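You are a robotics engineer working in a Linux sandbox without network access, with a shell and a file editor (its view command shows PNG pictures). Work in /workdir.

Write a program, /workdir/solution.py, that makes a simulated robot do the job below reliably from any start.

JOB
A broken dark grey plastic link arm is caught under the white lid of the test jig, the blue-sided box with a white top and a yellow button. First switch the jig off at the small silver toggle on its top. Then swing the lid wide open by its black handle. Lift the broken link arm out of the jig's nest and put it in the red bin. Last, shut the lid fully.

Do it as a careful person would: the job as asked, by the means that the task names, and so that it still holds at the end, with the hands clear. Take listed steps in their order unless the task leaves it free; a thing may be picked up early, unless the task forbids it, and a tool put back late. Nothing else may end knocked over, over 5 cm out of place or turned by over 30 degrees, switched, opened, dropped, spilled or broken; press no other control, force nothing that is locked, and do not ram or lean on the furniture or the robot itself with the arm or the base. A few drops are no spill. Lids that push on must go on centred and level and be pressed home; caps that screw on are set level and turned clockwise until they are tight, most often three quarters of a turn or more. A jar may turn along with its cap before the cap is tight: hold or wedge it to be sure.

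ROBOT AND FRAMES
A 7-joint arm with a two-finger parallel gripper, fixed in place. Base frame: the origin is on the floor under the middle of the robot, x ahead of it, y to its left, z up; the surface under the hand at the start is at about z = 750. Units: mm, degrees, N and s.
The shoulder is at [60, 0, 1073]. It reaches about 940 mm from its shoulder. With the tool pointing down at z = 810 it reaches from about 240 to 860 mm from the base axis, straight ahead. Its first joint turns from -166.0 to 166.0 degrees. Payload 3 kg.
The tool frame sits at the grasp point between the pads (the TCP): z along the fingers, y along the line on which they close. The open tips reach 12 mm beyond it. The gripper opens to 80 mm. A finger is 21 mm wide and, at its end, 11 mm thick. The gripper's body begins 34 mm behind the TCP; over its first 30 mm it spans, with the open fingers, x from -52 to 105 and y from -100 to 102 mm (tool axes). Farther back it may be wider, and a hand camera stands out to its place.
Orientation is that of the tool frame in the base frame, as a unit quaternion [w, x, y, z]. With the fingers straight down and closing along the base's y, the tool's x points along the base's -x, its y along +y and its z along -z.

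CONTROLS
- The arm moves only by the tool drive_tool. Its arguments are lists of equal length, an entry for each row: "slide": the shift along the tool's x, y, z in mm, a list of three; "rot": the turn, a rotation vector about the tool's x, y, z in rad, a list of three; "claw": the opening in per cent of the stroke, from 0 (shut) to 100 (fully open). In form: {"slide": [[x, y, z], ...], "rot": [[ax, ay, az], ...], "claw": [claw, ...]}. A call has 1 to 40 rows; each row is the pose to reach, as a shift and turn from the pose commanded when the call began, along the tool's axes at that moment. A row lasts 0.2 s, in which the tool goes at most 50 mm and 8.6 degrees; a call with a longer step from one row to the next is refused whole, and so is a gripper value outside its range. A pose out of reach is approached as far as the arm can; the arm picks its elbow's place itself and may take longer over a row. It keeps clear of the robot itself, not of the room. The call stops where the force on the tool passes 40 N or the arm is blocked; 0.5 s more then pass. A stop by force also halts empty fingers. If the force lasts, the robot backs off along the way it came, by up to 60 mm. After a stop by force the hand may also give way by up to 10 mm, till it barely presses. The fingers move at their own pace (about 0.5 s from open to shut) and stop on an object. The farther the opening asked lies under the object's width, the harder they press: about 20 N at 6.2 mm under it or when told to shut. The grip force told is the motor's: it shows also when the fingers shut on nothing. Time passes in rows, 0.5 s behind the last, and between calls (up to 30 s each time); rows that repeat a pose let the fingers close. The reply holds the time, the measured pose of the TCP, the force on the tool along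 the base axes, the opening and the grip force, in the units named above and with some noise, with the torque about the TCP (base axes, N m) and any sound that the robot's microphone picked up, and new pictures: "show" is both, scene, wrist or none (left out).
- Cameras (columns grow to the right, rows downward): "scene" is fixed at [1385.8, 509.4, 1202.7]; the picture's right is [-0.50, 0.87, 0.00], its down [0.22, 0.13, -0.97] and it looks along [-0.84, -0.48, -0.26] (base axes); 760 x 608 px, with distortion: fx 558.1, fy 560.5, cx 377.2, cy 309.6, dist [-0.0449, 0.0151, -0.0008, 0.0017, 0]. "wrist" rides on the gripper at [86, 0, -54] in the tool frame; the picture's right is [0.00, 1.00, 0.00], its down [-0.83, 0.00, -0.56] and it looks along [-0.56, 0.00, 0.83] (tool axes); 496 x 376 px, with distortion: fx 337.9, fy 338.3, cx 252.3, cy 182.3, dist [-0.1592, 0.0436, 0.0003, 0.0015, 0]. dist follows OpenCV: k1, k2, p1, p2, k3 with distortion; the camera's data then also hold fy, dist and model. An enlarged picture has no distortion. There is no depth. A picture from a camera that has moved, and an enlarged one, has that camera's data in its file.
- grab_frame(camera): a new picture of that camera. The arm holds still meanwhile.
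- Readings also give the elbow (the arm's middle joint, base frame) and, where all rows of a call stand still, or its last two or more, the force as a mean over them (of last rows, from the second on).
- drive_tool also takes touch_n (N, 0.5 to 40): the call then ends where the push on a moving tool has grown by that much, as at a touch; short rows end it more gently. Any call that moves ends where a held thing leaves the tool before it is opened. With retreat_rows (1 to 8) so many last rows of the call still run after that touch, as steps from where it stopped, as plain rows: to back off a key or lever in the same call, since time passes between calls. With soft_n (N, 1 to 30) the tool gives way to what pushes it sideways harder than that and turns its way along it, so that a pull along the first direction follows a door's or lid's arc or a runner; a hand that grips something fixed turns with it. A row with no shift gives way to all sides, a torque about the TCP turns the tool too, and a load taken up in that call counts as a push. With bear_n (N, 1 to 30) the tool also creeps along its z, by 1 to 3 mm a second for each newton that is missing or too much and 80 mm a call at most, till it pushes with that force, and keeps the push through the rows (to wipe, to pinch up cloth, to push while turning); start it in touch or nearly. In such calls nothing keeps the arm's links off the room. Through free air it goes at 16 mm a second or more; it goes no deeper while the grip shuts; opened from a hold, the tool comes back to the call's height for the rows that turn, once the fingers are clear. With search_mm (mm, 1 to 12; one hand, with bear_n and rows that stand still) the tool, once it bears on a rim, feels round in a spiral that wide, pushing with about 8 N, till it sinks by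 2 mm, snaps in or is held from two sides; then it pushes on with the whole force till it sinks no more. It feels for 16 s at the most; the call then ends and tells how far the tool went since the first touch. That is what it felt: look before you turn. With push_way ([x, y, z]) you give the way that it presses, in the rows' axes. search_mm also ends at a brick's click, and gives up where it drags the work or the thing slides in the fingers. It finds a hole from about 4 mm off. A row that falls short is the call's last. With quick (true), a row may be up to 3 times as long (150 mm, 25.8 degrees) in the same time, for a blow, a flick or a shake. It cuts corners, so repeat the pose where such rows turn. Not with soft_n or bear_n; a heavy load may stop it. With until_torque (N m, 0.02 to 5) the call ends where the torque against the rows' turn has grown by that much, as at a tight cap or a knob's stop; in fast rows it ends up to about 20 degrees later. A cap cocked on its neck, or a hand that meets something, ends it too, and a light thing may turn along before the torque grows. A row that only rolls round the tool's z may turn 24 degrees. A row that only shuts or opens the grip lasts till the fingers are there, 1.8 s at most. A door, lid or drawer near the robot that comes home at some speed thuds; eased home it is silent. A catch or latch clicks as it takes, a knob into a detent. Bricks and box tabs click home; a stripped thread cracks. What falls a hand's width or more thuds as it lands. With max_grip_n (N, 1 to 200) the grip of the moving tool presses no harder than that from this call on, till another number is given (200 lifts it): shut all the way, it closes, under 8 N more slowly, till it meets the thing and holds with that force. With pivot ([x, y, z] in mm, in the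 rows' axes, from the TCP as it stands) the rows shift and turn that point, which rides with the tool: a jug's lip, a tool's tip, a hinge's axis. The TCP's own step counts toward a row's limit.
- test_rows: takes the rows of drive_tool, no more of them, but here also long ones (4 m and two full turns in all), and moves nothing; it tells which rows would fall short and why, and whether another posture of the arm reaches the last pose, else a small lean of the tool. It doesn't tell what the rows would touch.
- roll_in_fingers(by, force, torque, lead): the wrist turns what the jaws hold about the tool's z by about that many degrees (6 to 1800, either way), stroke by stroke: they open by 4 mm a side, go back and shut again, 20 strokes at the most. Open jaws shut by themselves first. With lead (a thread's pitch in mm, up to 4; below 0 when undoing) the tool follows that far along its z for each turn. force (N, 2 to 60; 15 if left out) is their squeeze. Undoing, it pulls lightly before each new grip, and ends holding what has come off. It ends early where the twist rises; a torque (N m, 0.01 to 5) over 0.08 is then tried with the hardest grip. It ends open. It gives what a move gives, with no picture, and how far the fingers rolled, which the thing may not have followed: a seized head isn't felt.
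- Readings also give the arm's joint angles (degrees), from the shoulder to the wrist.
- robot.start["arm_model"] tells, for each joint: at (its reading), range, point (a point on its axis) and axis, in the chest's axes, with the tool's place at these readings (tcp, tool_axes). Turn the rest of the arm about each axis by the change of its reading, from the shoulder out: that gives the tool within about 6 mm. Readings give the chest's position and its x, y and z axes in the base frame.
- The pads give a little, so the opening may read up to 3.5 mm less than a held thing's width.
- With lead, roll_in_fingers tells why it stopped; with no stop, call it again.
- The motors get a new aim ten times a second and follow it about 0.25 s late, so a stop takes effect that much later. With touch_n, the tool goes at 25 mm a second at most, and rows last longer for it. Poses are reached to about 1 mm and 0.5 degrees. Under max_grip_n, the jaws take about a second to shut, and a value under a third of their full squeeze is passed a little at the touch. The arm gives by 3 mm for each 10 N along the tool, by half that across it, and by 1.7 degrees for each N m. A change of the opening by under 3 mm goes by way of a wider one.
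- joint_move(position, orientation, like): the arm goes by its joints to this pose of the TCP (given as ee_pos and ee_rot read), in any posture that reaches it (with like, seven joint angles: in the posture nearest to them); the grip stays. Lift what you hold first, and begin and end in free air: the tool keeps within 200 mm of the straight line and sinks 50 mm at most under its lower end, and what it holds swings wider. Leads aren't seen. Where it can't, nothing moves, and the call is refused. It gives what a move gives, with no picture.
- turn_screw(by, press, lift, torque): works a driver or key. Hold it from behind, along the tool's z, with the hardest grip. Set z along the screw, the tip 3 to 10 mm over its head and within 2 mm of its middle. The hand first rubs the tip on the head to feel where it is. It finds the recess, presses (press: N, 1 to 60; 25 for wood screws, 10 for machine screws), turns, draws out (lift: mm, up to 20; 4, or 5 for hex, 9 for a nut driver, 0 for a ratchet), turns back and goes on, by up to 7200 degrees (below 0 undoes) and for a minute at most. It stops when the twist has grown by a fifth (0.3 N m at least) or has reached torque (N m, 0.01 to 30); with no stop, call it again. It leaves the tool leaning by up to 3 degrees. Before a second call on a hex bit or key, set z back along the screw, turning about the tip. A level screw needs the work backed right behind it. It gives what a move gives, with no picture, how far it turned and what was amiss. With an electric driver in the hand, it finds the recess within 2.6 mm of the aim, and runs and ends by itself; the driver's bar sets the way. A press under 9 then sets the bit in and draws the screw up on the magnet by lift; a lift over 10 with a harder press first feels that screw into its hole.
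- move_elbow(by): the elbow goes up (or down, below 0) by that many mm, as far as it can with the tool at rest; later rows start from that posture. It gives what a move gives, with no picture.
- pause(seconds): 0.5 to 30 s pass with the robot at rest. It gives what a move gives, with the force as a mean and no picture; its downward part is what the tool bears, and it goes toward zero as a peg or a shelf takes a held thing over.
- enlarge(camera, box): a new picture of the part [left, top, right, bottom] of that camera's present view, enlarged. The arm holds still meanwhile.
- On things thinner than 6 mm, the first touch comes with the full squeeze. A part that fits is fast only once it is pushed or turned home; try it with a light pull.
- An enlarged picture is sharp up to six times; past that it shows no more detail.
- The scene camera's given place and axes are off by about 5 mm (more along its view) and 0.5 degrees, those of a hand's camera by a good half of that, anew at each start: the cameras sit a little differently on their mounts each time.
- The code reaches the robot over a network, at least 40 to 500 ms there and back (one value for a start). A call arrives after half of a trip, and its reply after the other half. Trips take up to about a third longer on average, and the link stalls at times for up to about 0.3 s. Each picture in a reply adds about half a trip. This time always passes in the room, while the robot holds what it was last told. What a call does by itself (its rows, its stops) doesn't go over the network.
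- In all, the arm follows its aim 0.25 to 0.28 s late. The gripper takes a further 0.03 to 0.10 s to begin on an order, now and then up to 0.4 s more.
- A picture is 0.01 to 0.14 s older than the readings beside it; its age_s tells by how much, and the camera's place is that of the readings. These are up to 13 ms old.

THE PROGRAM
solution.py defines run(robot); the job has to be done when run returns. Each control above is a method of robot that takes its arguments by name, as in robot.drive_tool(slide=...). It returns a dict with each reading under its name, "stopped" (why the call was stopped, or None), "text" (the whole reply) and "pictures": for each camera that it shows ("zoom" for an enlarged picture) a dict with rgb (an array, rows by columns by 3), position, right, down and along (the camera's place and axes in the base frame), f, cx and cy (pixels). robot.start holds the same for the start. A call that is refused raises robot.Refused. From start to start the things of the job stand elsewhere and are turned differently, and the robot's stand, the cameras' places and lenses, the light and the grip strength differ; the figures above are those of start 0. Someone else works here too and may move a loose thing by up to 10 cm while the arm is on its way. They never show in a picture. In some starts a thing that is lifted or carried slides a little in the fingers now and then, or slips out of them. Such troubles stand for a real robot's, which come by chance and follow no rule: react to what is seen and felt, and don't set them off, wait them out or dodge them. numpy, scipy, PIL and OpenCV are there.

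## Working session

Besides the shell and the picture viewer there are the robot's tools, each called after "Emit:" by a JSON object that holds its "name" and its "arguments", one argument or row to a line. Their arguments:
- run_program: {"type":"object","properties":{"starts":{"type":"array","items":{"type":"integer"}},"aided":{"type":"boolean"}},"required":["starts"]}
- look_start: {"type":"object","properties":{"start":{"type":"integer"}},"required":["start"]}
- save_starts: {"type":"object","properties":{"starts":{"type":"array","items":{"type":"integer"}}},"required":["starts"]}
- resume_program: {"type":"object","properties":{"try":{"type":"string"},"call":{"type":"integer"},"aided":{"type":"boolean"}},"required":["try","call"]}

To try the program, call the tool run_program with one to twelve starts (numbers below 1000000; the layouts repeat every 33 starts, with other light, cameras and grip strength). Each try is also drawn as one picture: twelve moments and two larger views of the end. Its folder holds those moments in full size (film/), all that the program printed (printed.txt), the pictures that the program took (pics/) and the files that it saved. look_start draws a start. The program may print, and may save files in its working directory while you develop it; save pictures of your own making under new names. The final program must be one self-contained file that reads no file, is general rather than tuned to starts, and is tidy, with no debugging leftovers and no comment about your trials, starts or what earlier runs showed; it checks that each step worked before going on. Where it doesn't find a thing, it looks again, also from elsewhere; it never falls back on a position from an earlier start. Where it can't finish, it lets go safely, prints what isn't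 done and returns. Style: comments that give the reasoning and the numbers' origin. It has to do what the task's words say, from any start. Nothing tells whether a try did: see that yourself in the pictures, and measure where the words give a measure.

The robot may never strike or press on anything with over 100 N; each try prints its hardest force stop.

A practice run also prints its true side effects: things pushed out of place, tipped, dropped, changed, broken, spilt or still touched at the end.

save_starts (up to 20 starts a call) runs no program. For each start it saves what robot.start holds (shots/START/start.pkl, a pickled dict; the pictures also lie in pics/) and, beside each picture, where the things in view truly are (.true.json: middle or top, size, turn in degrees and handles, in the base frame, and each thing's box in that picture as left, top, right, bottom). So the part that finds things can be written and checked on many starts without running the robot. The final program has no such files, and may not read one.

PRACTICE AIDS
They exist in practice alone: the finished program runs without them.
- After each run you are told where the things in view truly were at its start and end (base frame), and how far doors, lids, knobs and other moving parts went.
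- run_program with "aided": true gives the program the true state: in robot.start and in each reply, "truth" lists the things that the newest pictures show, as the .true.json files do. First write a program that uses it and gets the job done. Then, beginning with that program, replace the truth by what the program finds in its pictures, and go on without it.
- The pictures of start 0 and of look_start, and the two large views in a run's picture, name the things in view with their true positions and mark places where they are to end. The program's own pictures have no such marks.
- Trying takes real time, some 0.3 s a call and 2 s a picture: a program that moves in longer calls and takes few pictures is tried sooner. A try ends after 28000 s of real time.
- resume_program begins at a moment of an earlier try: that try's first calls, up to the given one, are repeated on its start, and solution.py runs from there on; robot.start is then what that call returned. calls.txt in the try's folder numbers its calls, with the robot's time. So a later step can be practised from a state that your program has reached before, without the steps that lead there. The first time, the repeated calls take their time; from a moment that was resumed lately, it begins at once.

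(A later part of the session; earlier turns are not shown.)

```bash
cd /workdir; cat > dev/list.py <<'E'
import pickle,json,glob,numpy as np,cv2
W=[];S=[]
for i in range(33):
    s=pickle.load(open(f'shots/{i}/start.pkl','rb'))
    T={}
    for c in ('scene','wrist'):
        for t in json.load(open(f'shots/{i}/pics/000_{c}.true.json'))['things']:
            T.setdefault(t['name'],t)
    b=T['reject bin'];l=T['broken link arm']
    print(i,'ee',s['ee_pos'],'lid',T['tester lid']['pivot'],T['tester lid']['axis'],T['tester lid']['now'],'link',l['centre'],l['yaw'],l['size'],'bin',b['centre'],b['yaw'], 'j',s['joint angles'])
    w=s['pictures']['wrist']['rgb'][...,::-1].copy();cv2.putText(w,str(i),(5,25),0,1,(0,255,255),2);W.append(w)
    w=s['pictures']['scene']['rgb'][...,::-1].copy();cv2.putText(w,str(i),(5,25),0,1,(0,255,255),2);S.append(cv2.resize(w,(495,396),interpolation=cv2.INTER_AREA))
for n,L in (('w',W),('s',S)):
    L=L+[L[0]*0]*3
    for k in range(3):
        cv2.imwrite(f'dev/m_{n}{k}.jpg',np.vstack([np.hstack(L[12*k+4*r:12*k+4*r+4]) for r in range(3)]))
E
python3 dev/list.py
```

```text
0 ee [225.9, -464.1, 1132.2] lid [670.0, -525.0, 800.0] [0.0, 1.0, 0.0] 11.8 link [593.0, -520.0, 793.0] 0.0 [96.0, 19.0, 16.0] bin [821.0, 334.0, 812.0] 172.0 j [-67.4, -11.7, -2.8, 122.6, -0.6, 69.1, -69.8]
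1 ee [253.3, -426.9, 1094.9] lid [670.0, -475.0, 800.0] [0.0, 1.0, 0.0] 11.8 link [593.0, -470.0, 793.0] 0.0 [96.0, 19.0, 16.0] bin [835.0, 372.0, 812.0] -150.0 j [-63.7, -14.6, -1.8, 131.1, -0.5, 63.5, -65.2]
2 ee [401.2, -165.3, 1147.8] lid [720.0, -475.0, 800.0] [0.0, 1.0, 0.0] 11.8 link [643.0, -470.0, 793.0] 0.0 [96.0, 19.0, 16.0] bin [895.0, 321.0, 812.0] -106.0 j [-21.6, -32.6, -3.5, 138.9, -2.0, 73.7, -24.0]
3 ee [331.9, -287.5, 1154.6] lid [670.0, -475.0, 800.0] [0.0, 1.0, 0.0] 11.8 link [593.0, -470.0, 793.0] 0.0 [96.0, 19.0, 16.0] bin [790.0, 353.0, 812.0] -2.0 j [-28.2, -30.8, -15.3, 135.5, -8.0, 74.6, -39.2]
4 ee [369.6, -109.2, 1188.8] lid [670.0, -425.0, 800.0] [0.0, 1.0, 0.0] 11.8 link [593.0, -420.0, 793.0] 0.0 [96.0, 19.0, 16.0] bin [818.0, 370.0, 812.0] 89.0 j [-10.5, -42.5, -6.5, 139.4, -4.4, 82.9, -14.7]
5 ee [397.0, 104.7, 1103.9] lid [670.0, -475.0, 800.0] [0.0, 1.0, 0.0] 11.8 link [593.0, -470.0, 793.0] 0.0 [96.0, 19.0, 16.0] bin [833.0, 349.0, 812.0] 70.0 j [18.4, -36.7, -1.0, 148.3, -0.7, 68.4, 17.9]
6 ee [308.4, -347.8, 1130.1] lid [670.0, -475.0, 800.0] [0.0, 1.0, 0.0] 11.8 link [593.0, -470.0, 793.0] 0.0 [96.0, 19.0, 16.0] bin [804.0, 359.0, 812.0] 175.0 j [-53.1, -23.2, -1.2, 134.0, -0.5, 69.3, -54.0]
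7 ee [397.0, -2.0, 1124.3] lid [670.0, -475.0, 800.0] [0.0, 1.0, 0.0] 11.8 link [593.0, -470.0, 793.0] 0.0 [96.0, 19.0, 16.0] bin [790.0, 391.0, 812.0] 172.0 j [1.6, -40.4, -1.6, 147.8, -1.1, 72.7, 0.7]
8 ee [498.9, -168.6, 1109.5] lid [670.0, -525.0, 800.0] [0.0, 1.0, 0.0] 11.8 link [593.0, -520.0, 793.0] 0.0 [96.0, 19.0, 16.0] bin [811.0, 317.0, 813.0] 162.0 j [1.5, -16.0, -20.8, 129.2, -6.1, 66.0, -16.1]
9 ee [386.6, -275.8, 1192.3] lid [670.0, -475.0, 800.0] [0.0, 1.0, 0.0] 11.8 link [593.0, -470.0, 793.0] 0.0 [96.0, 19.0, 16.0] bin [832.0, 349.0, 812.0] -149.0 j [-22.0, -25.0, -15.0, 125.5, -6.4, 78.9, -34.4]
10 ee [375.7, -306.5, 1101.1] lid [670.0, -525.0, 800.0] [0.0, 1.0, 0.0] 11.8 link [593.0, -520.0, 793.0] 0.0 [96.0, 19.0, 16.0] bin [787.0, 328.0, 812.0] -179.0 j [5.9, -28.7, -44.4, 134.4, -21.2, 68.3, -26.7]
11 ee [212.2, -385.8, 1114.0] lid [670.0, -475.0, 800.0] [0.0, 1.0, 0.0] 11.8 link [593.0, -470.0, 793.0] 0.0 [96.0, 19.0, 16.0] bin [805.0, 365.0, 812.0] -3.0 j [-66.6, -25.1, -1.6, 137.9, -0.7, 67.1, -67.8]
12 ee [345.2, -377.1, 1086.2] lid [670.0, -375.0, 800.0] [0.0, 1.0, 0.0] 11.8 link [593.0, -370.0, 793.0] 0.0 [96.0, 19.0, 16.0] bin [845.0, 412.0, 812.0] -84.0 j [-50.8, -13.5, -2.0, 131.3, -0.5, 62.2, -52.5]
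13 ee [354.8, -279.9, 1179.8] lid [670.0, -475.0, 800.0] [0.0, 1.0, 0.0] 11.8 link [593.0, -470.0, 793.0] 0.0 [96.0, 19.0, 16.0] bin [814.0, 357.0, 812.0] 14.0 j [-30.3, -28.4, -10.8, 130.4, -5.2, 77.6, -38.7]
14 ee [371.7, -312.1, 1152.1] lid [670.0, -475.0, 800.0] [0.0, 1.0, 0.0] 11.8 link [593.0, -470.0, 793.0] 0.0 [96.0, 19.0, 16.0] bin [831.0, 408.0, 812.0] 1.0 j [-8.9, -25.3, -31.0, 128.6, -13.2, 73.9, -33.6]
15 ee [356.8, -255.6, 1183.3] lid [670.0, -475.0, 800.0] [0.0, 1.0, 0.0] 11.8 link [593.0, -470.0, 793.0] 0.0 [96.0, 19.0, 16.0] bin [848.0, 318.0, 812.0] -98.0 j [-26.7, -31.1, -11.2, 132.0, -5.9, 78.7, -35.1]
16 ee [420.0, -18.3, 1104.6] lid [670.0, -375.0, 800.0] [0.0, 1.0, 0.0] 11.8 link [593.0, -370.0, 793.0] 0.0 [96.0, 19.0, 16.0] bin [793.0, 449.0, 812.0] 172.0 j [-1.5, -35.2, -1.3, 147.1, -0.8, 68.0, -2.2]
17 ee [474.4, -35.6, 1187.2] lid [670.0, -475.0, 800.0] [0.0, 1.0, 0.0] 11.8 link [593.0, -470.0, 793.0] 0.0 [96.0, 19.0, 16.0] bin [828.0, 360.0, 812.0] -148.0 j [-2.9, -26.1, -1.7, 128.0, -0.7, 78.0, -4.2]
18 ee [244.0, -320.8, 1150.2] lid [670.0, -425.0, 800.0] [0.0, 1.0, 0.0] 11.8 link [593.0, -420.0, 793.0] 0.0 [96.0, 19.0, 16.0] bin [788.0, 426.0, 812.0] 176.0 j [-57.2, -34.4, -2.4, 139.8, -1.4, 74.5, -58.8]
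19 ee [522.8, -175.4, 1173.7] lid [670.0, -475.0, 800.0] [0.0, 1.0, 0.0] 11.8 link [593.0, -470.0, 793.0] 0.0 [96.0, 19.0, 16.0] bin [802.0, 403.0, 812.0] 11.0 j [2.8, -13.0, -21.4, 116.9, -4.9, 75.4, -16.8]
20 ee [401.5, 85.9, 1111.5] lid [670.0, -475.0, 800.0] [0.0, 1.0, 0.0] 11.8 link [593.0, -470.0, 793.0] 0.0 [96.0, 19.0, 16.0] bin [809.0, 332.0, 812.0] 0.0 j [12.7, -37.1, 1.2, 147.5, 0.8, 69.6, 13.4]
21 ee [289.1, -428.4, 1160.1] lid [670.0, -475.0, 800.0] [0.0, 1.0, 0.0] 11.8 link [593.0, -470.0, 793.0] 0.0 [96.0, 19.0, 16.0] bin [815.0, 359.0, 812.0] 15.0 j [-59.4, -13.5, -2.2, 120.4, -0.5, 73.1, -61.4]
22 ee [342.9, -231.2, 1148.3] lid [670.0, -475.0, 800.0] [0.0, 1.0, 0.0] 11.8 link [593.0, -470.0, 793.0] 0.0 [96.0, 19.0, 16.0] bin [840.0, 353.0, 812.0] 38.0 j [-15.5, -37.5, -19.1, 140.5, -11.9, 75.8, -27.9]
23 ee [499.8, -51.4, 1130.0] lid [670.0, -475.0, 800.0] [0.0, 1.0, 0.0] 11.8 link [593.0, -470.0, 793.0] 0.0 [96.0, 19.0, 16.0] bin [819.0, 374.0, 812.0] 20.0 j [-4.4, -20.4, -2.0, 131.5, -0.8, 69.0, -6.0]
24 ee [92.3, -454.8, 1088.9] lid [670.0, -525.0, 800.0] [0.0, 1.0, 0.0] 11.8 link [593.0, -520.0, 793.0] 0.0 [96.0, 19.0, 16.0] bin [815.0, 382.0, 812.0] -179.0 j [-83.7, -16.5, -2.1, 133.9, -0.7, 62.6, -85.4]
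25 ee [393.0, -217.6, 1096.1] lid [670.0, -475.0, 800.0] [0.0, 1.0, 0.0] 11.8 link [593.0, -470.0, 793.0] 0.0 [96.0, 19.0, 16.0] bin [842.0, 347.0, 812.0] -147.0 j [-21.5, -28.0, -10.5, 142.6, -5.4, 65.1, -28.5]
26 ee [423.1, -237.5, 1119.6] lid [670.0, -425.0, 800.0] [0.0, 1.0, 0.0] 11.8 link [593.0, -420.0, 793.0] 0.0 [96.0, 19.0, 16.0] bin [834.0, 382.0, 812.0] -2.0 j [-9.5, -23.5, -21.1, 134.1, -8.9, 68.2, -25.7]
27 ee [495.5, 61.9, 1101.8] lid [670.0, -375.0, 800.0] [0.0, 1.0, 0.0] 11.8 link [593.0, -370.0, 793.0] 0.0 [96.0, 19.0, 16.0] bin [801.0, 439.0, 812.0] -11.0 j [7.2, -20.0, 0.8, 135.2, 0.3, 64.7, 7.8]
28 ee [308.3, -396.6, 1186.7] lid [670.0, -475.0, 800.0] [0.0, 1.0, 0.0] 11.8 link [593.0, -470.0, 793.0] 0.0 [96.0, 19.0, 16.0] bin [823.0, 441.0, 812.0] -4.0 j [-56.1, -16.9, -1.6, 119.8, -0.5, 77.1, -57.5]
29 ee [403.6, 75.3, 1112.5] lid [670.0, -475.0, 800.0] [0.0, 1.0, 0.0] 11.8 link [593.0, -470.0, 793.0] 0.0 [96.0, 19.0, 16.0] bin [803.0, 397.0, 812.0] -179.0 j [11.1, -37.2, 1.0, 147.4, 0.7, 69.8, 11.7]
30 ee [407.0, 126.9, 1182.2] lid [670.0, -375.0, 800.0] [0.0, 1.0, 0.0] 11.8 link [593.0, -370.0, 793.0] 0.0 [96.0, 19.0, 16.0] bin [788.0, 459.0, 812.0] -6.0 j [16.1, -34.6, 3.1, 135.3, 1.8, 79.2, 18.3]
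31 ee [358.3, -163.7, 1161.7] lid [670.0, -475.0, 800.0] [0.0, 1.0, 0.0] 11.8 link [593.0, -470.0, 793.0] 0.0 [96.0, 19.0, 16.0] bin [824.0, 391.0, 812.0] -176.0 j [-18.1, -40.6, -8.2, 142.0, -5.4, 78.3, -23.3]
32 ee [324.7, -446.0, 1135.6] lid [670.0, -475.0, 800.0] [0.0, 1.0, 0.0] 11.8 link [593.0, -470.0, 793.0] 0.0 [96.0, 19.0, 16.0] bin [818.0, 370.0, 812.0] 11.0 j [-55.9, -7.3, -3.2, 117.4, -0.4, 69.9, -58.9]
```

View /workdir/dev/m_s0.jpg

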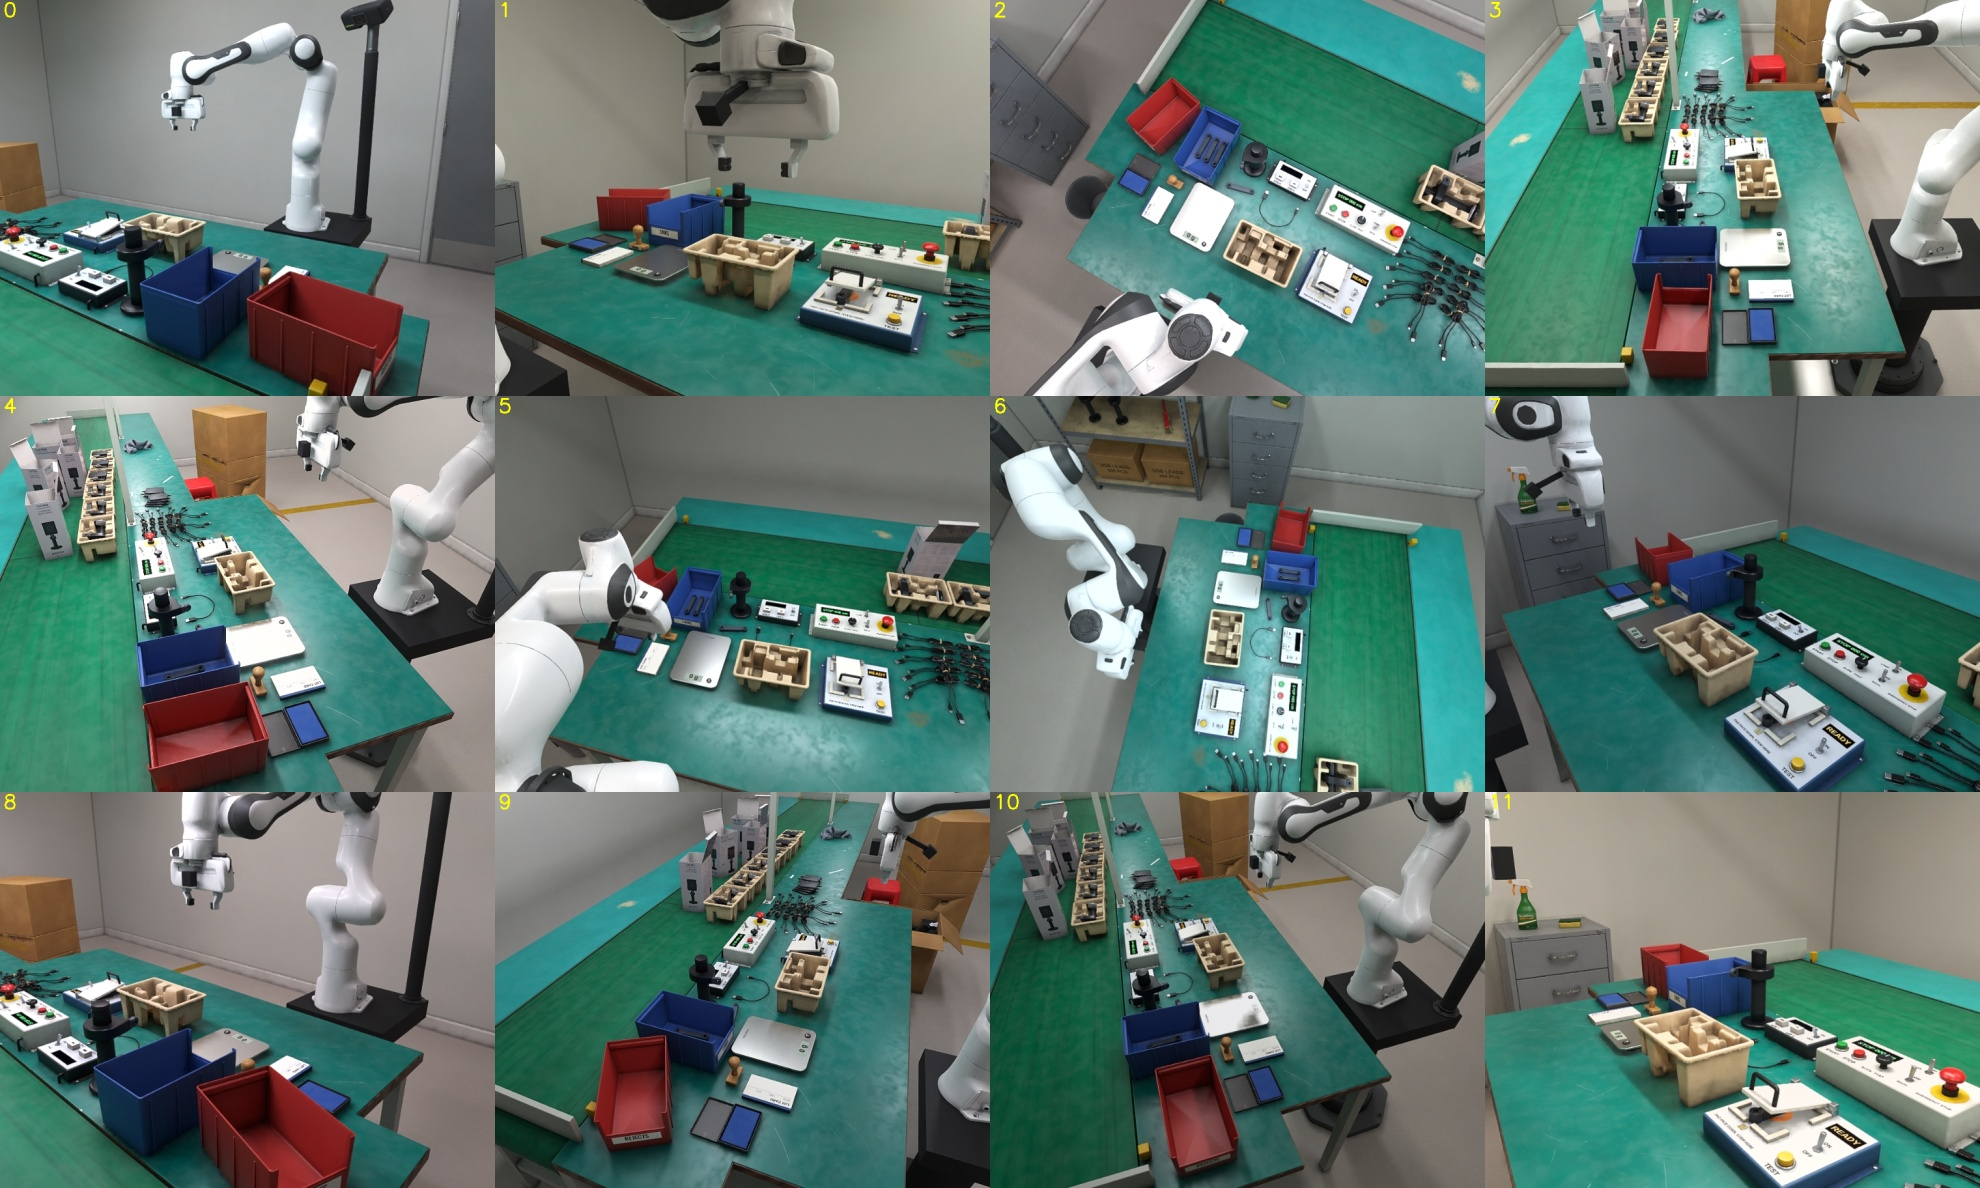

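View /workdir/dev/m_w0.jpg

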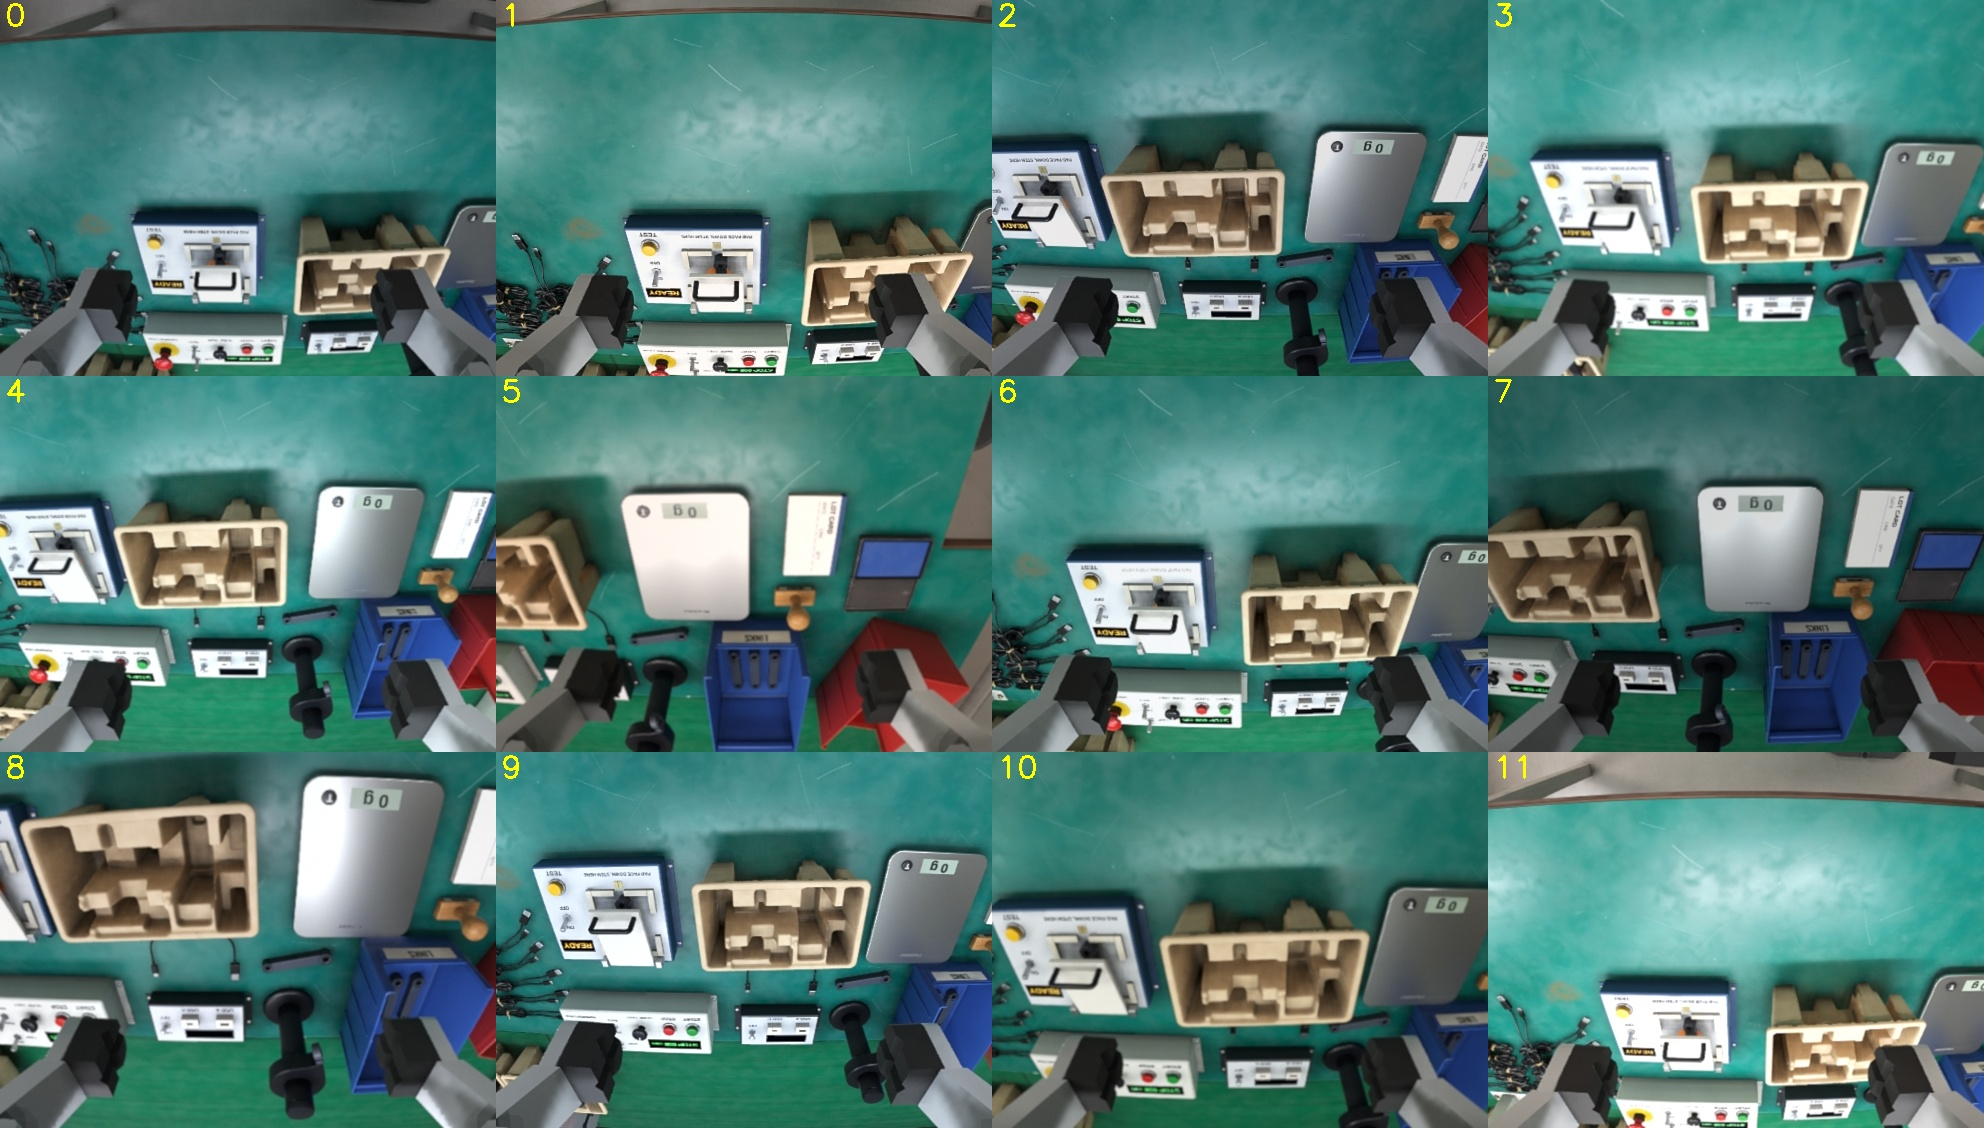

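```bash
cd /workdir; cat > dev/base.py <<'E'
import numpy as np, cv2, pickle
from scipy.spatial.transform import Rotation as Rot

def Rq(q): return Rot.from_quat([q[1],q[2],q[3],q[0]]).as_matrix()
def qR(R):
    x,y,z,w=Rot.from_matrix(R).as_quat(); return [float(w),float(x),float(y),float(z)]
def rv(axis,deg): return Rot.from_rotvec(np.array(axis,float)/np.linalg.norm(axis)*np.radians(deg)).as_matrix()
DOWN=np.diag([-1.,1,-1])
class Arm:
    def __init__(s,robot):
        s.r=robot; s.last=robot.start; s.claw=100; s.log=[]
    @property
    def p(s): return np.array(s.last['ee_pos'],float)
    @property
    def R(s): return Rq(s.last['ee_rot'])
    def rows(s,poses,claw=None):
        p,R=s.p,s.R
        return dict(slide=[(R.T@(q-p)).tolist() for q,_ in poses],rot=[Rot.from_matrix(R.T@Q).as_rotvec().tolist() for _,Q in poses],claw=[s.claw if claw is None else claw]*len(poses))
    def line(s,p,R,step=40,turn=7.5):
        p=np.array(p,float);w=Rot.from_matrix(s.R.T@R).as_rotvec()
        n=int(max(1,np.ceil(np.linalg.norm(p-s.p)/step),np.ceil(np.degrees(np.linalg.norm(w))/turn)))
        return [(s.p+(p-s.p)*k/n,s.R@Rot.from_rotvec(w*k/n).as_matrix()) for k in range(1,n+1)]
    def drive(s,poses,claw=None,**kw):
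        if claw is not None: s.claw=claw
        for i in range(0,len(poses),40):
            s.last=s.r.drive_tool(**s.rows(poses[i:i+40]),**kw)
            print('  ',s.last['clock'],s.last['ee_pos'],'F',s.last['wrist_force'],'T',s.last['wrist_torque'],'gap',s.last['finger_gap'],s.last['grip_force'],'j',s.last['joint angles'],s.last['stopped'])
            if s.last['stopped']: break
        return s.last
    def go(s,p,R=None,step=40,claw=None,**kw):
        return s.drive(s.line(p,s.R if R is None else R,step),claw,**kw)
    def test(s,p,R):
        return s.r.test_rows(**s.rows([(np.array(p,float),R)]))['text']
    def shot(s,cam='wrist',box=None):
        r=s.r.enlarge(camera=cam,box=box) if box else s.r.grab_frame(camera=cam)
        pic=r['pictures']['zoom' if box else cam]; s.log.append((pic,r.get('truth'))); return pic
    def save(s): pickle.dump(s.log,open('log.pkl','wb'))
def cam_pose(target,R,dist):
    """TCP so that the wrist camera looks at target from dist"""
    return np.array(target,float)-R@(np.array([86,0,-54.])+dist*np.array([-.5624,0,.8269]))
def truth(robot):
    t=robot.start['truth']
    t=t['things'] if isinstance(t,dict) else t
    return {x['name']:x for x in t}
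E
cat > dev/e1.py <<'E'
def run(robot):
    a=Arm(robot); print(robot.start['truth'])
    T=truth(robot); H=np.array(T['tester lid']['pivot'])
    c=H+[-85,-30,-10]
    for R,d in ((DOWN,300),(rv([0,1,0],20)@DOWN,260),(rv([0,1,0],-25)@DOWN,230)):
        p=cam_pose(c,R,d); print(a.test(p,R))
        a.go(p,R); a.shot()
        a.shot(box=[100,60,400,290])
    print(a.last['text'])
    for yaw in (-60,-90):
        R=rv([0,0,1],yaw)@DOWN
        p=cam_pose(c,R,280); print(a.test(p,R))
        a.go(p,R); a.shot(); a.shot(box=[100,60,400,290])
    a.save()
E
cat dev/base.py dev/e1.py > solution.py
```

```text
(no output)
```

Emit:
{"name": "run_program", "arguments": {
  "starts": [1],
  "aided": true
}}

```text
start 1: the program ran to its end; ended at 13 s after 20 calls; force stops 0; side effects: none; picture: runs/003_start1/film.png
truly, at the start (base frame, mm): pad tester switch middle [594.0, -578.0, 799.0], turned to 22.0 degrees (shut -22.0, open 22.0); tester lid middle [610.0, -475.0, 814.0], turned to 11.8 degrees (shut 0.0, open 105.0); broken link arm middle [593.0, -470.0, 793.0], turned 0.0 degrees; reject bin middle [835.0, 372.0, 812.0], turned -150.0 degrees; test button middle [530.0, -578.0, 794.0], slid to -0.0 (shut 0.0, open 4.0)
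truly, at the end (base frame, mm): pad tester switch middle [594.0, -578.0, 799.0], turned to 22.0 degrees (shut -22.0, open 22.0); tester lid middle [610.0, -475.0, 814.0], turned to 11.8 degrees (shut 0.0, open 105.0); broken link arm middle [593.0, -470.0, 793.0], turned 0.0 degrees; reject bin middle [835.0, 372.0, 812.0], turned -150.0 degrees; test button middle [530.0, -578.0, 794.0], slid to -0.0 (shut 0.0, open 4.0); empty pulp tray middle [565.0, -230.0, 801.0], turned -88.0 degrees; stop button middle [825.0, -428.0, 819.0], slid to -0.0 (shut 0.0, open 4.0); speed dial middle [828.0, -485.0, 825.0], turned to 0.0 degrees (shut -120.0, open 120.0); start button middle [825.0, -382.0, 819.0], slid to -0.0 (shut 0.0, open 4.0); direction switch middle [834.0, -542.0, 824.0], turned to 22.0 degrees (shut -22.0, open 22.0); wide cable end middle [607.0, -684.0, 754.0], turned 141.0 degrees; emergency stop knob middle [845.0, -608.0, 840.0], slid to 0.0 (shut 0.0, open 8.0); wide cable end middle [675.0, -687.0, 754.0], turned 125.0 degrees; small cable end middle [644.0, -700.0, 753.0], turned 131.0 degrees; lamp switch middle [888.0, -542.0, 824.0], turned to 22.0 degrees (shut -22.0, open 22.0); wide cable end middle [740.0, -671.0, 754.0], turned 111.0 degrees
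truly, parts that move: pad tester switch turns from -22 (shut) to 22 (open) degrees: 22 at the start, 22 to 22 on the way, 22 at the end; tester lid turns from 0 (shut) to 105 (open) degrees: 11.8 at the start, 11.8 to 11.8 on the way, 11.8 at the end; test button slides from 0 (shut) to 4 (open) mm: -0 at the start, -0 to -0 on the way, -0 at the end; speed dial turns from -120 (shut) to 120 (open) degrees: 0 at the start, 0 to 0 on the way, 0 at the end; direction switch turns from -22 (shut) to 22 (open) degrees: 22 at the start, 22 to 22 on the way, 22 at the end; stop button slides from 0 (shut) to 4 (open) mm: -0 at the start, -0 to -0 on the way, -0 at the end; emergency stop knob slides from 0 (shut) to 8 (open) mm: 0 at the start, 0 to 0 on the way, 0 at the end; start button slides from 0 (shut) to 4 (open) mm: -0 at the start, -0 to -0 on the way, -0 at the end
[{'name': 'pad tester switch', 'centre': [594.0, -578.0, 799.0], 'handles': [[596.0, -578.0, 804.0]], 'moves': 'turns', 'axis': [0.0, 1.0, 0.0], 'pivot': [588.0, -578.0, 785.0], 'now': 22.0, 'shut_open': [-22.0, 22.0]}, {'name': 'tester lid', 'centre': [610.0, -475.0, 814.0], 'handles': [[570.0, -475.0, 853.0]], 'moves': 'turns', 'axis': [0.0, 1.0, 0.0], 'pivot': [670.0, -475.0, 800.0], 'now': 11.8, 'shut_open': [0.0, 105.0]}, {'name': 'broken link arm', 'centre': [593.0, -470.0, 793.0], 'size': [96.0, 19.0, 16.0], 'yaw': 0.0, 'tilt': 0, 'foot_top_z': [785.0, 801.0]}, {'name': 'reject bin', 'centre': [835.0, 372.0, 812.0], 'size': [150.0, 235.0, 125.0], 'yaw': -150.0, 'tilt': 0, 'foot_top_z': [750.0, 875.0], 'handles': [[777.0, 471.0, 815.0]]}, {'name': 'test button', 'centre': [530.0, -578.0, 794.0], 'handles': [[530.0, -578.0, 798.0]], 'moves': 'slides', 'axis': [0.0, 0.0, -1.0], 'now': -0.0, 'shut_open':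 [0.0, 4.0]}]
every row is in reach
   2.4 [502.1, -504.2, 982.8] F [-0.5, 0.0, 0.6] T [0.02, 0.01, -0.01] gap 79.8 0.1 j [-52.0, 26.1, 3.8, 95.5, -2.0, 58.6, -47.5] None
every row is in reach
   4.5 [583.9, -506.3, 962.0] F [-1.1, 0.0, 0.4] T [0.01, 0.03, -0.03] gap 79.8 0.0 j [-40.5, 53.2, 0.0, 51.4, -12.6, 90.5, -38.8] None
every row is in reach
   7.0 [487.4, -505.5, 897.0] F [-0.3, 0.3, 0.3] T [-0.01, -0.01, 0.01] gap 79.8 0.1 j [-72.5, 29.0, 22.0, 113.0, 21.4, 26.6, -72.6] None
clock: 7.0
ee_pos: [487.4, -505.5, 897.0]
ee_rot: [0.214, -0.001, 0.977, -0.001]
wrist_force: [-0.3, 0.3, 0.3]
wrist_torque: [-0.01, -0.01, 0.01]
finger_gap: 79.8
grip_force: 0.1
joint angles: [-72.5, 29.0, 22.0, 113.0, 21.4, 26.6, -72.6]
elbow: [156.0, -200.4, 1311.0]
joints allow a turn about the tool's z of: [210.0, -190.0]
chest position: [0.1, -0.0, 1072.9]
chest axes: [[1.0, 0.0, 0.0], [0.0, 1.0, 0.0], [0.0, 0.0, 1.0]]
every row is in reach
   10.2 [550.2, -441.1, 967.0] F [0.0, -0.3, 0.1] T [-0.01, -0.03, 0.01] gap 79.8 0.1 j [-39.1, 25.2, -3.3, 99.4, 1.8, 55.6, 17.1] None
every row is in reach
   12.3 [583.7, -435.1, 966.9] F [-0.4, -0.3, 0.2] T [0.01, -0.01, 0.01] gap 79.8 0.0 j [-33.4, 29.1, -7.5, 93.4, 4.6, 58.0, 47.5] None
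```

```bash
cd /workdir; ls -R runs/003_start1; cat runs/003_start1/calls.txt | cut -c1-200; cat runs/003_start1/pics/002*.json
```

```text
runs/003_start1:
calls.txt
film
film.png
log.pkl
pics
printed.txt
solution.py

runs/003_start1/film:
00_0s.png
01_0s.png
02_5s.png
03_5s.png
04_5s.png
05_5s.png
06_10s.png
07_10s.png
08_10s.png
09_10s.png
10_13s.png
11_13s.png

runs/003_start1/pics:
000_scene.json
000_scene.png
000_wrist.json
000_wrist.png
003_wrist.json
003_wrist.png
004_zoom.json
004_zoom.png
007_wrist.json
007_wrist.png
008_zoom.json
008_zoom.png
012_wrist.json
012_wrist.png
013_zoom.json
013_zoom.png
016_wrist.json
016_wrist.png
018_zoom.json
018_zoom.png
021_wrist.json
021_wrist.png
022_zoom.json
022_zoom.png
1 0.1 s test_rows
2 2.4 s drive_tool
3 2.5 s grab_frame
4 2.8 s enlarge
5 3.0 s test_rows
6 4.5 s drive_tool
7 4.7 s grab_frame
8 4.9 s enlarge
9 5.2 s test_rows
10 7.0 s drive_tool
11 7.2 s grab_frame
12 7.4 s enlarge
13 7.7 s test_rows
14 10.2 s drive_tool
15 10.3 s grab_frame
16 10.6 s enlarge
17 10.8 s test_rows
18 12.3 s drive_tool
19 12.4 s grab_frame
20 12.7 s enlargecat: 'runs/003_start1/pics/002*.json': No such file or directory
```

View /workdir/runs/003_start1/pics/004_zoom.png

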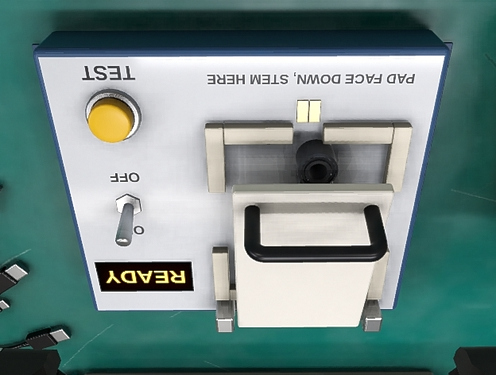

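View /workdir/runs/003_start1/pics/013_zoom.png

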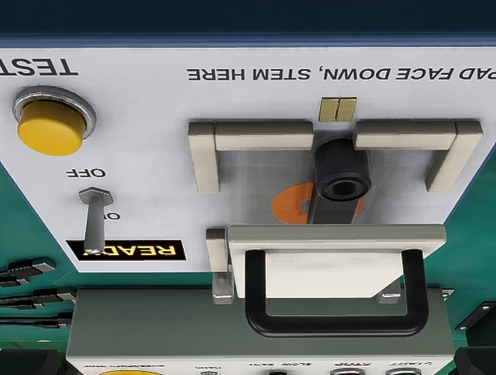

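View /workdir/runs/003_start1/pics/022_zoom.png

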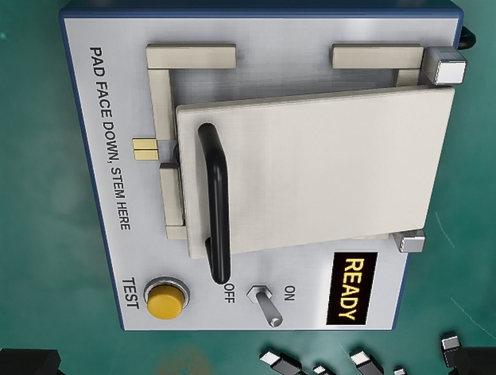

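```bash
cd /workdir; cat runs/003_start1/pics/004*.json; echo; cat runs/003_start1/pics/003*.json; python3 -c "
import cv2,numpy as np,glob
L=[cv2.imread(f) for f in sorted(glob.glob('runs/003_start1/pics/*wrist.png'))]
cv2.imwrite('dev/t.jpg',np.vstack([np.hstack(L[:3]),np.hstack(L[3:])]))"
```

```text
{"position": [415.2, -503.1, 1037.7], "right": [0.0009, 1.0, 0.0011], "down": [0.8268, -0.0014, 0.5624], "along": [0.5624, 0.0004, -0.8268], "f": 522.5, "cx": 252.6, "cy": 200.0, "age_s": 0.044}
{"position": [415.6, -503.1, 1037.7], "right": [0.0008, 1.0, 0.0016], "down": [0.8274, -0.0016, 0.5615], "along": [0.5615, 0.0009, -0.8274], "f": 337.9, "cx": 252.3, "cy": 182.3, "fy": 338.3, "dist": [-0.1592, 0.0436, 0.0003, 0.0015, 0], "model": "radial", "age_s": 0.027}
```

View /workdir/dev/t.jpg

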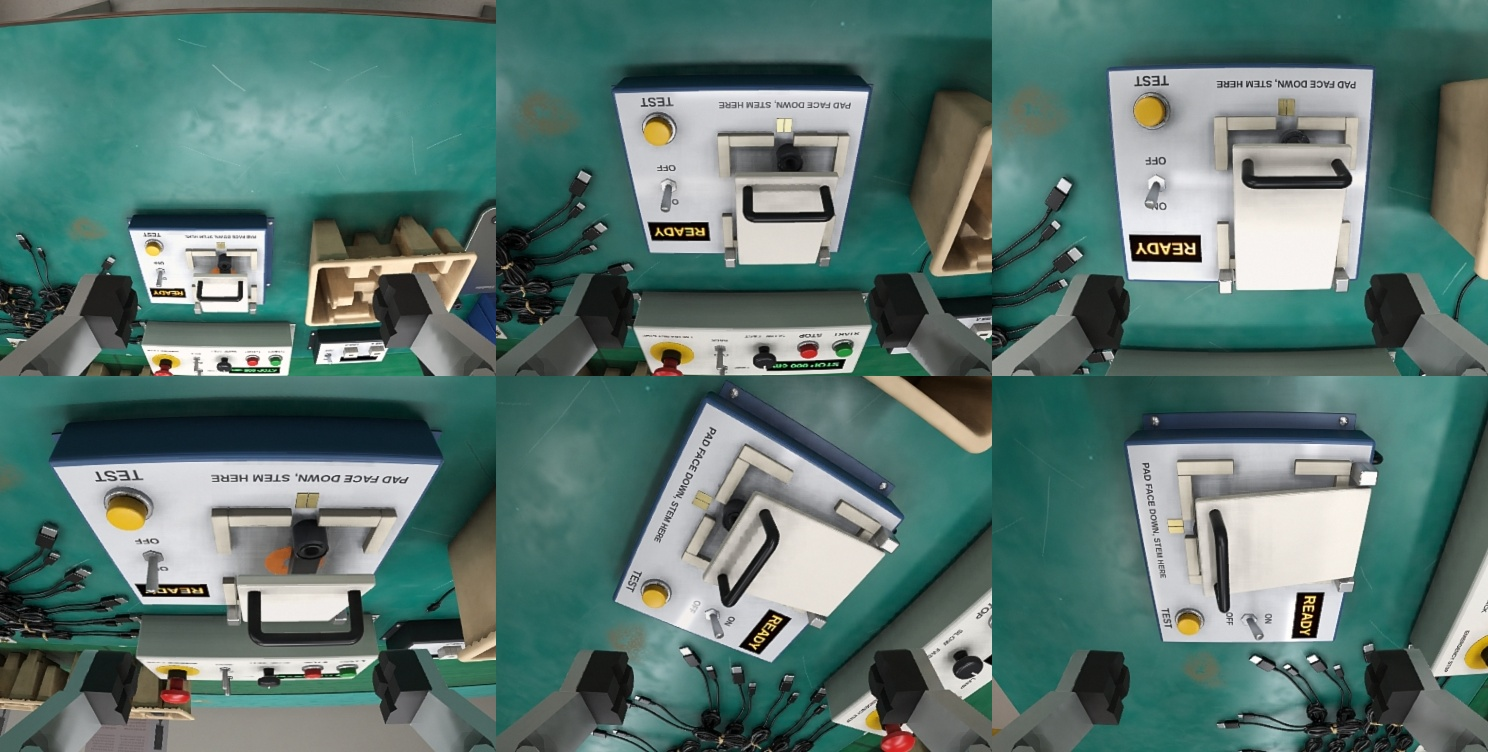

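```bash
cd /workdir; cat > dev/vis.py <<'E'
import numpy as np, cv2, pickle, json
def load(path):
    d=json.load(open(path[:-4]+'.json')); d['rgb']=cv2.imread(path)[...,::-1].copy()
    return d
def proj(c,P):
    P=np.asarray(P,float); M=np.array([c['right'],c['down'],c['along']]); q=(P-np.array(c['position']))@M.T
    x,y=q[...,0]/q[...,2],q[...,1]/q[...,2]
    if 'dist' in c:
        k1,k2,p1,p2,k3=c['dist']; r=x*x+y*y; g=1+k1*r+k2*r*r+k3*r**3
        x,y=x*g+2*p1*x*y+p2*(r+2*x*x),y*g+p1*(r+2*y*y)+2*p2*x*y
    return np.stack([c['f']*x+c['cx'],c.get('fy',c['f'])*y+c['cy']],-1)
def ray(c,uv):
    K=np.array([[c['f'],0,c['cx']],[0,c.get('fy',c['f']),c['cy']],[0,0,1.]])
    n=cv2.undistortPoints(np.array(uv,float).reshape(-1,1,2),K,np.array(c.get('dist',[0]*5),float)).reshape(-1,2)
    d=np.c_[n,np.ones(len(n))]@np.array([c['right'],c['down'],c['along']]); return d/np.linalg.norm(d,axis=1)[:,None]
def tri(obs):
    A=np.zeros((3,3));b=np.zeros(3)
    for c,uv in obs:
        d=ray(c,uv)[0];M=np.eye(3)-np.outer(d,d);A+=M;b+=M@np.array(c['position'])
    P=np.linalg.solve(A,b); return P,[float(np.linalg.norm(proj(c,P)-uv).round(1)) for c,uv in obs]
def rect(c,O,z,xr,yr,s=4,grid=10):
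    xs=np.arange(xr[0],xr[1],1/s);ys=np.arange(yr[0],yr[1],1/s)
    X,Y=np.meshgrid(xs,ys,indexing='ij');uv=proj(c,np.stack([X+O[0],Y+O[1],X*0+z],-1)).astype(np.float32)
    im=cv2.remap(c['rgb'][...,::-1],uv[...,0],uv[...,1],cv2.INTER_CUBIC).copy()
    if grid:
        ov=im.copy()
        for x in range(xr[0],xr[1],grid):
            cv2.line(ov,(0,int((x-xr[0])*s)),(9999,int((x-xr[0])*s)),(0,0,255),1);cv2.putText(im,str(x),(0,int((x-xr[0])*s)),0,.35,(0,255,255))
        for y in range(yr[0],yr[1],grid):
            cv2.line(ov,(int((y-yr[0])*s),0),(int((y-yr[0])*s),9999),(0,0,255),1);cv2.putText(im,str(y),(int((y-yr[0])*s),10),0,.35,(0,255,255))
        im=cv2.addWeighted(im,.8,ov,.2,0)
    return im
E
python3 -c "
import sys;sys.path.insert(0,'dev')
from vis import *
d='runs/003_start1/pics/'
cv2.imwrite('dev/t.jpg',np.hstack([rect(load(d+f),(670,-475),785,(-190,30),(-150,90)) for f in ('008_zoom.png','022_zoom.png')]))
Z={k:load(d+k+'_zoom.png') for k in ('004','013','022')}
for n,o in dict(tip={'004':(124,240),'013':(94,247),'022':(276,321)},button={'004':(111,123),'013':(49,133),'022':(168,303)},
  lid_fl={'004':(233,197),'013':(227,240),'022':(190,256)},lid_fr={'004':(393,196),'013':(446,238),'022':(178,107)},
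  hand_l={'004':(254,253),'013':(258,325),'022':(224,277)},hand_r={'004':(379,252),'013':(420,323),'022':(219,155)},
  boss={'004':(318,170),'013':(345,188)},
  ).items():
    P,e=tri([(Z[k],v) for k,v in o.items()]);print(n,(P-[670,-475,785]).round(1),e)
"
```

```text
tip [ -72.  -100.3   23.9] [0.9, 1.1, 1.6]
button [-136.8 -100.9   10. ] [1.4, 1.4, 0.6]
lid_fl [-115.1  -37.6   42.3] [2.9, 2.3, 2.2]
lid_fr [-115.1   40.4   41.7] [2.9, 1.9, 2.3]
hand_l [-98.5 -27.3  67.4] [1.2, 0.9, 1.0]
hand_r [-98.3  31.4  66.1] [1.9, 2.0, 2.0]
boss [-115.     6.1   19.6] [0.2, 0.3]
```

View /workdir/dev/t.jpg

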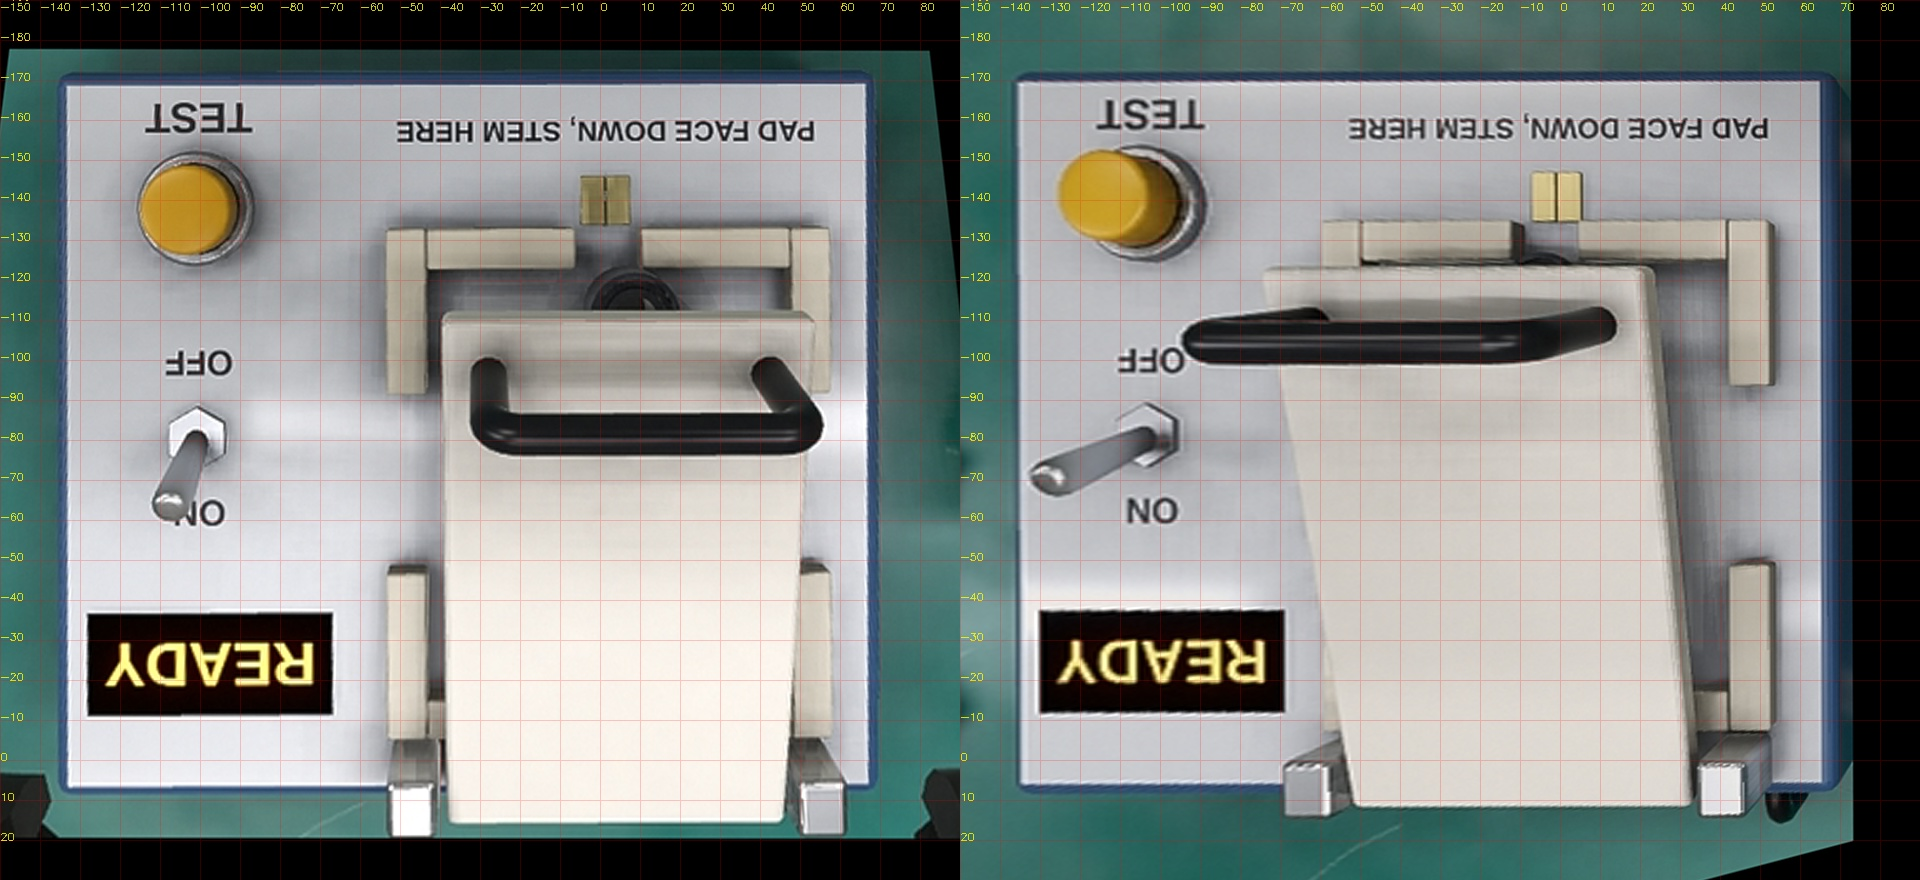

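```bash
cd /workdir; cat > dev/e2.py <<'E'
def px(c,P):
    q=np.array([c['right'],c['down'],c['along']])@(np.array(P)-c['position']); return np.array([c['f']*q[0]/q[2]+c['cx'],c['f']*q[1]/q[2]+c['cy']]),q[2]
def zoom(a,P,half):
    c=a.r.start['pictures']['scene']; uv,d=px(c,P); h=half*c['f']/d
    return a.shot('scene',[int(uv[0]-1.25*h),int(uv[1]-h),int(uv[0]+1.25*h),int(uv[1]+h)])
def run(robot):
    a=Arm(robot)
    T=truth(robot); B=np.array(T['reject bin']['centre'])
    c=robot.start['pictures']['scene']
    P=np.array([380,-330,1090.])
    d=P-c['position']; az=np.degrees(np.arctan2(d[1],d[0]))
    for yaw in (az,az-90):
        a.go(P,rv([0,0,1],yaw)@DOWN); zoom(a,P+[0,0,70],130)
    a.go(P,rv([0,0,1],az)@DOWN,claw=10); zoom(a,P+[0,0,20],50)
    a.go(P,DOWN,claw=100)
    a.go([500,200,1100],DOWN)
    R=rv([0,0,1],22)@rv([0,1,0],-5)@DOWN
    p=cam_pose(B,R,380); print(a.test(p,R)); a.go(p,R); a.shot()
    R=rv([0,0,1],22)@rv([0,1,0],15)@DOWN
    p=cam_pose(B,R,400); print(a.test(p,R)); a.go(p,R); a.shot()
    R=rv([0,0,1],60)@rv([0,1,0],-10)@DOWN
    p=cam_pose(B,R,400); print(a.test(p,R)); a.go(p,R); a.shot()
    a.save()
E
cat dev/base.py dev/e2.py > solution.py
```

```text
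(no output)
```

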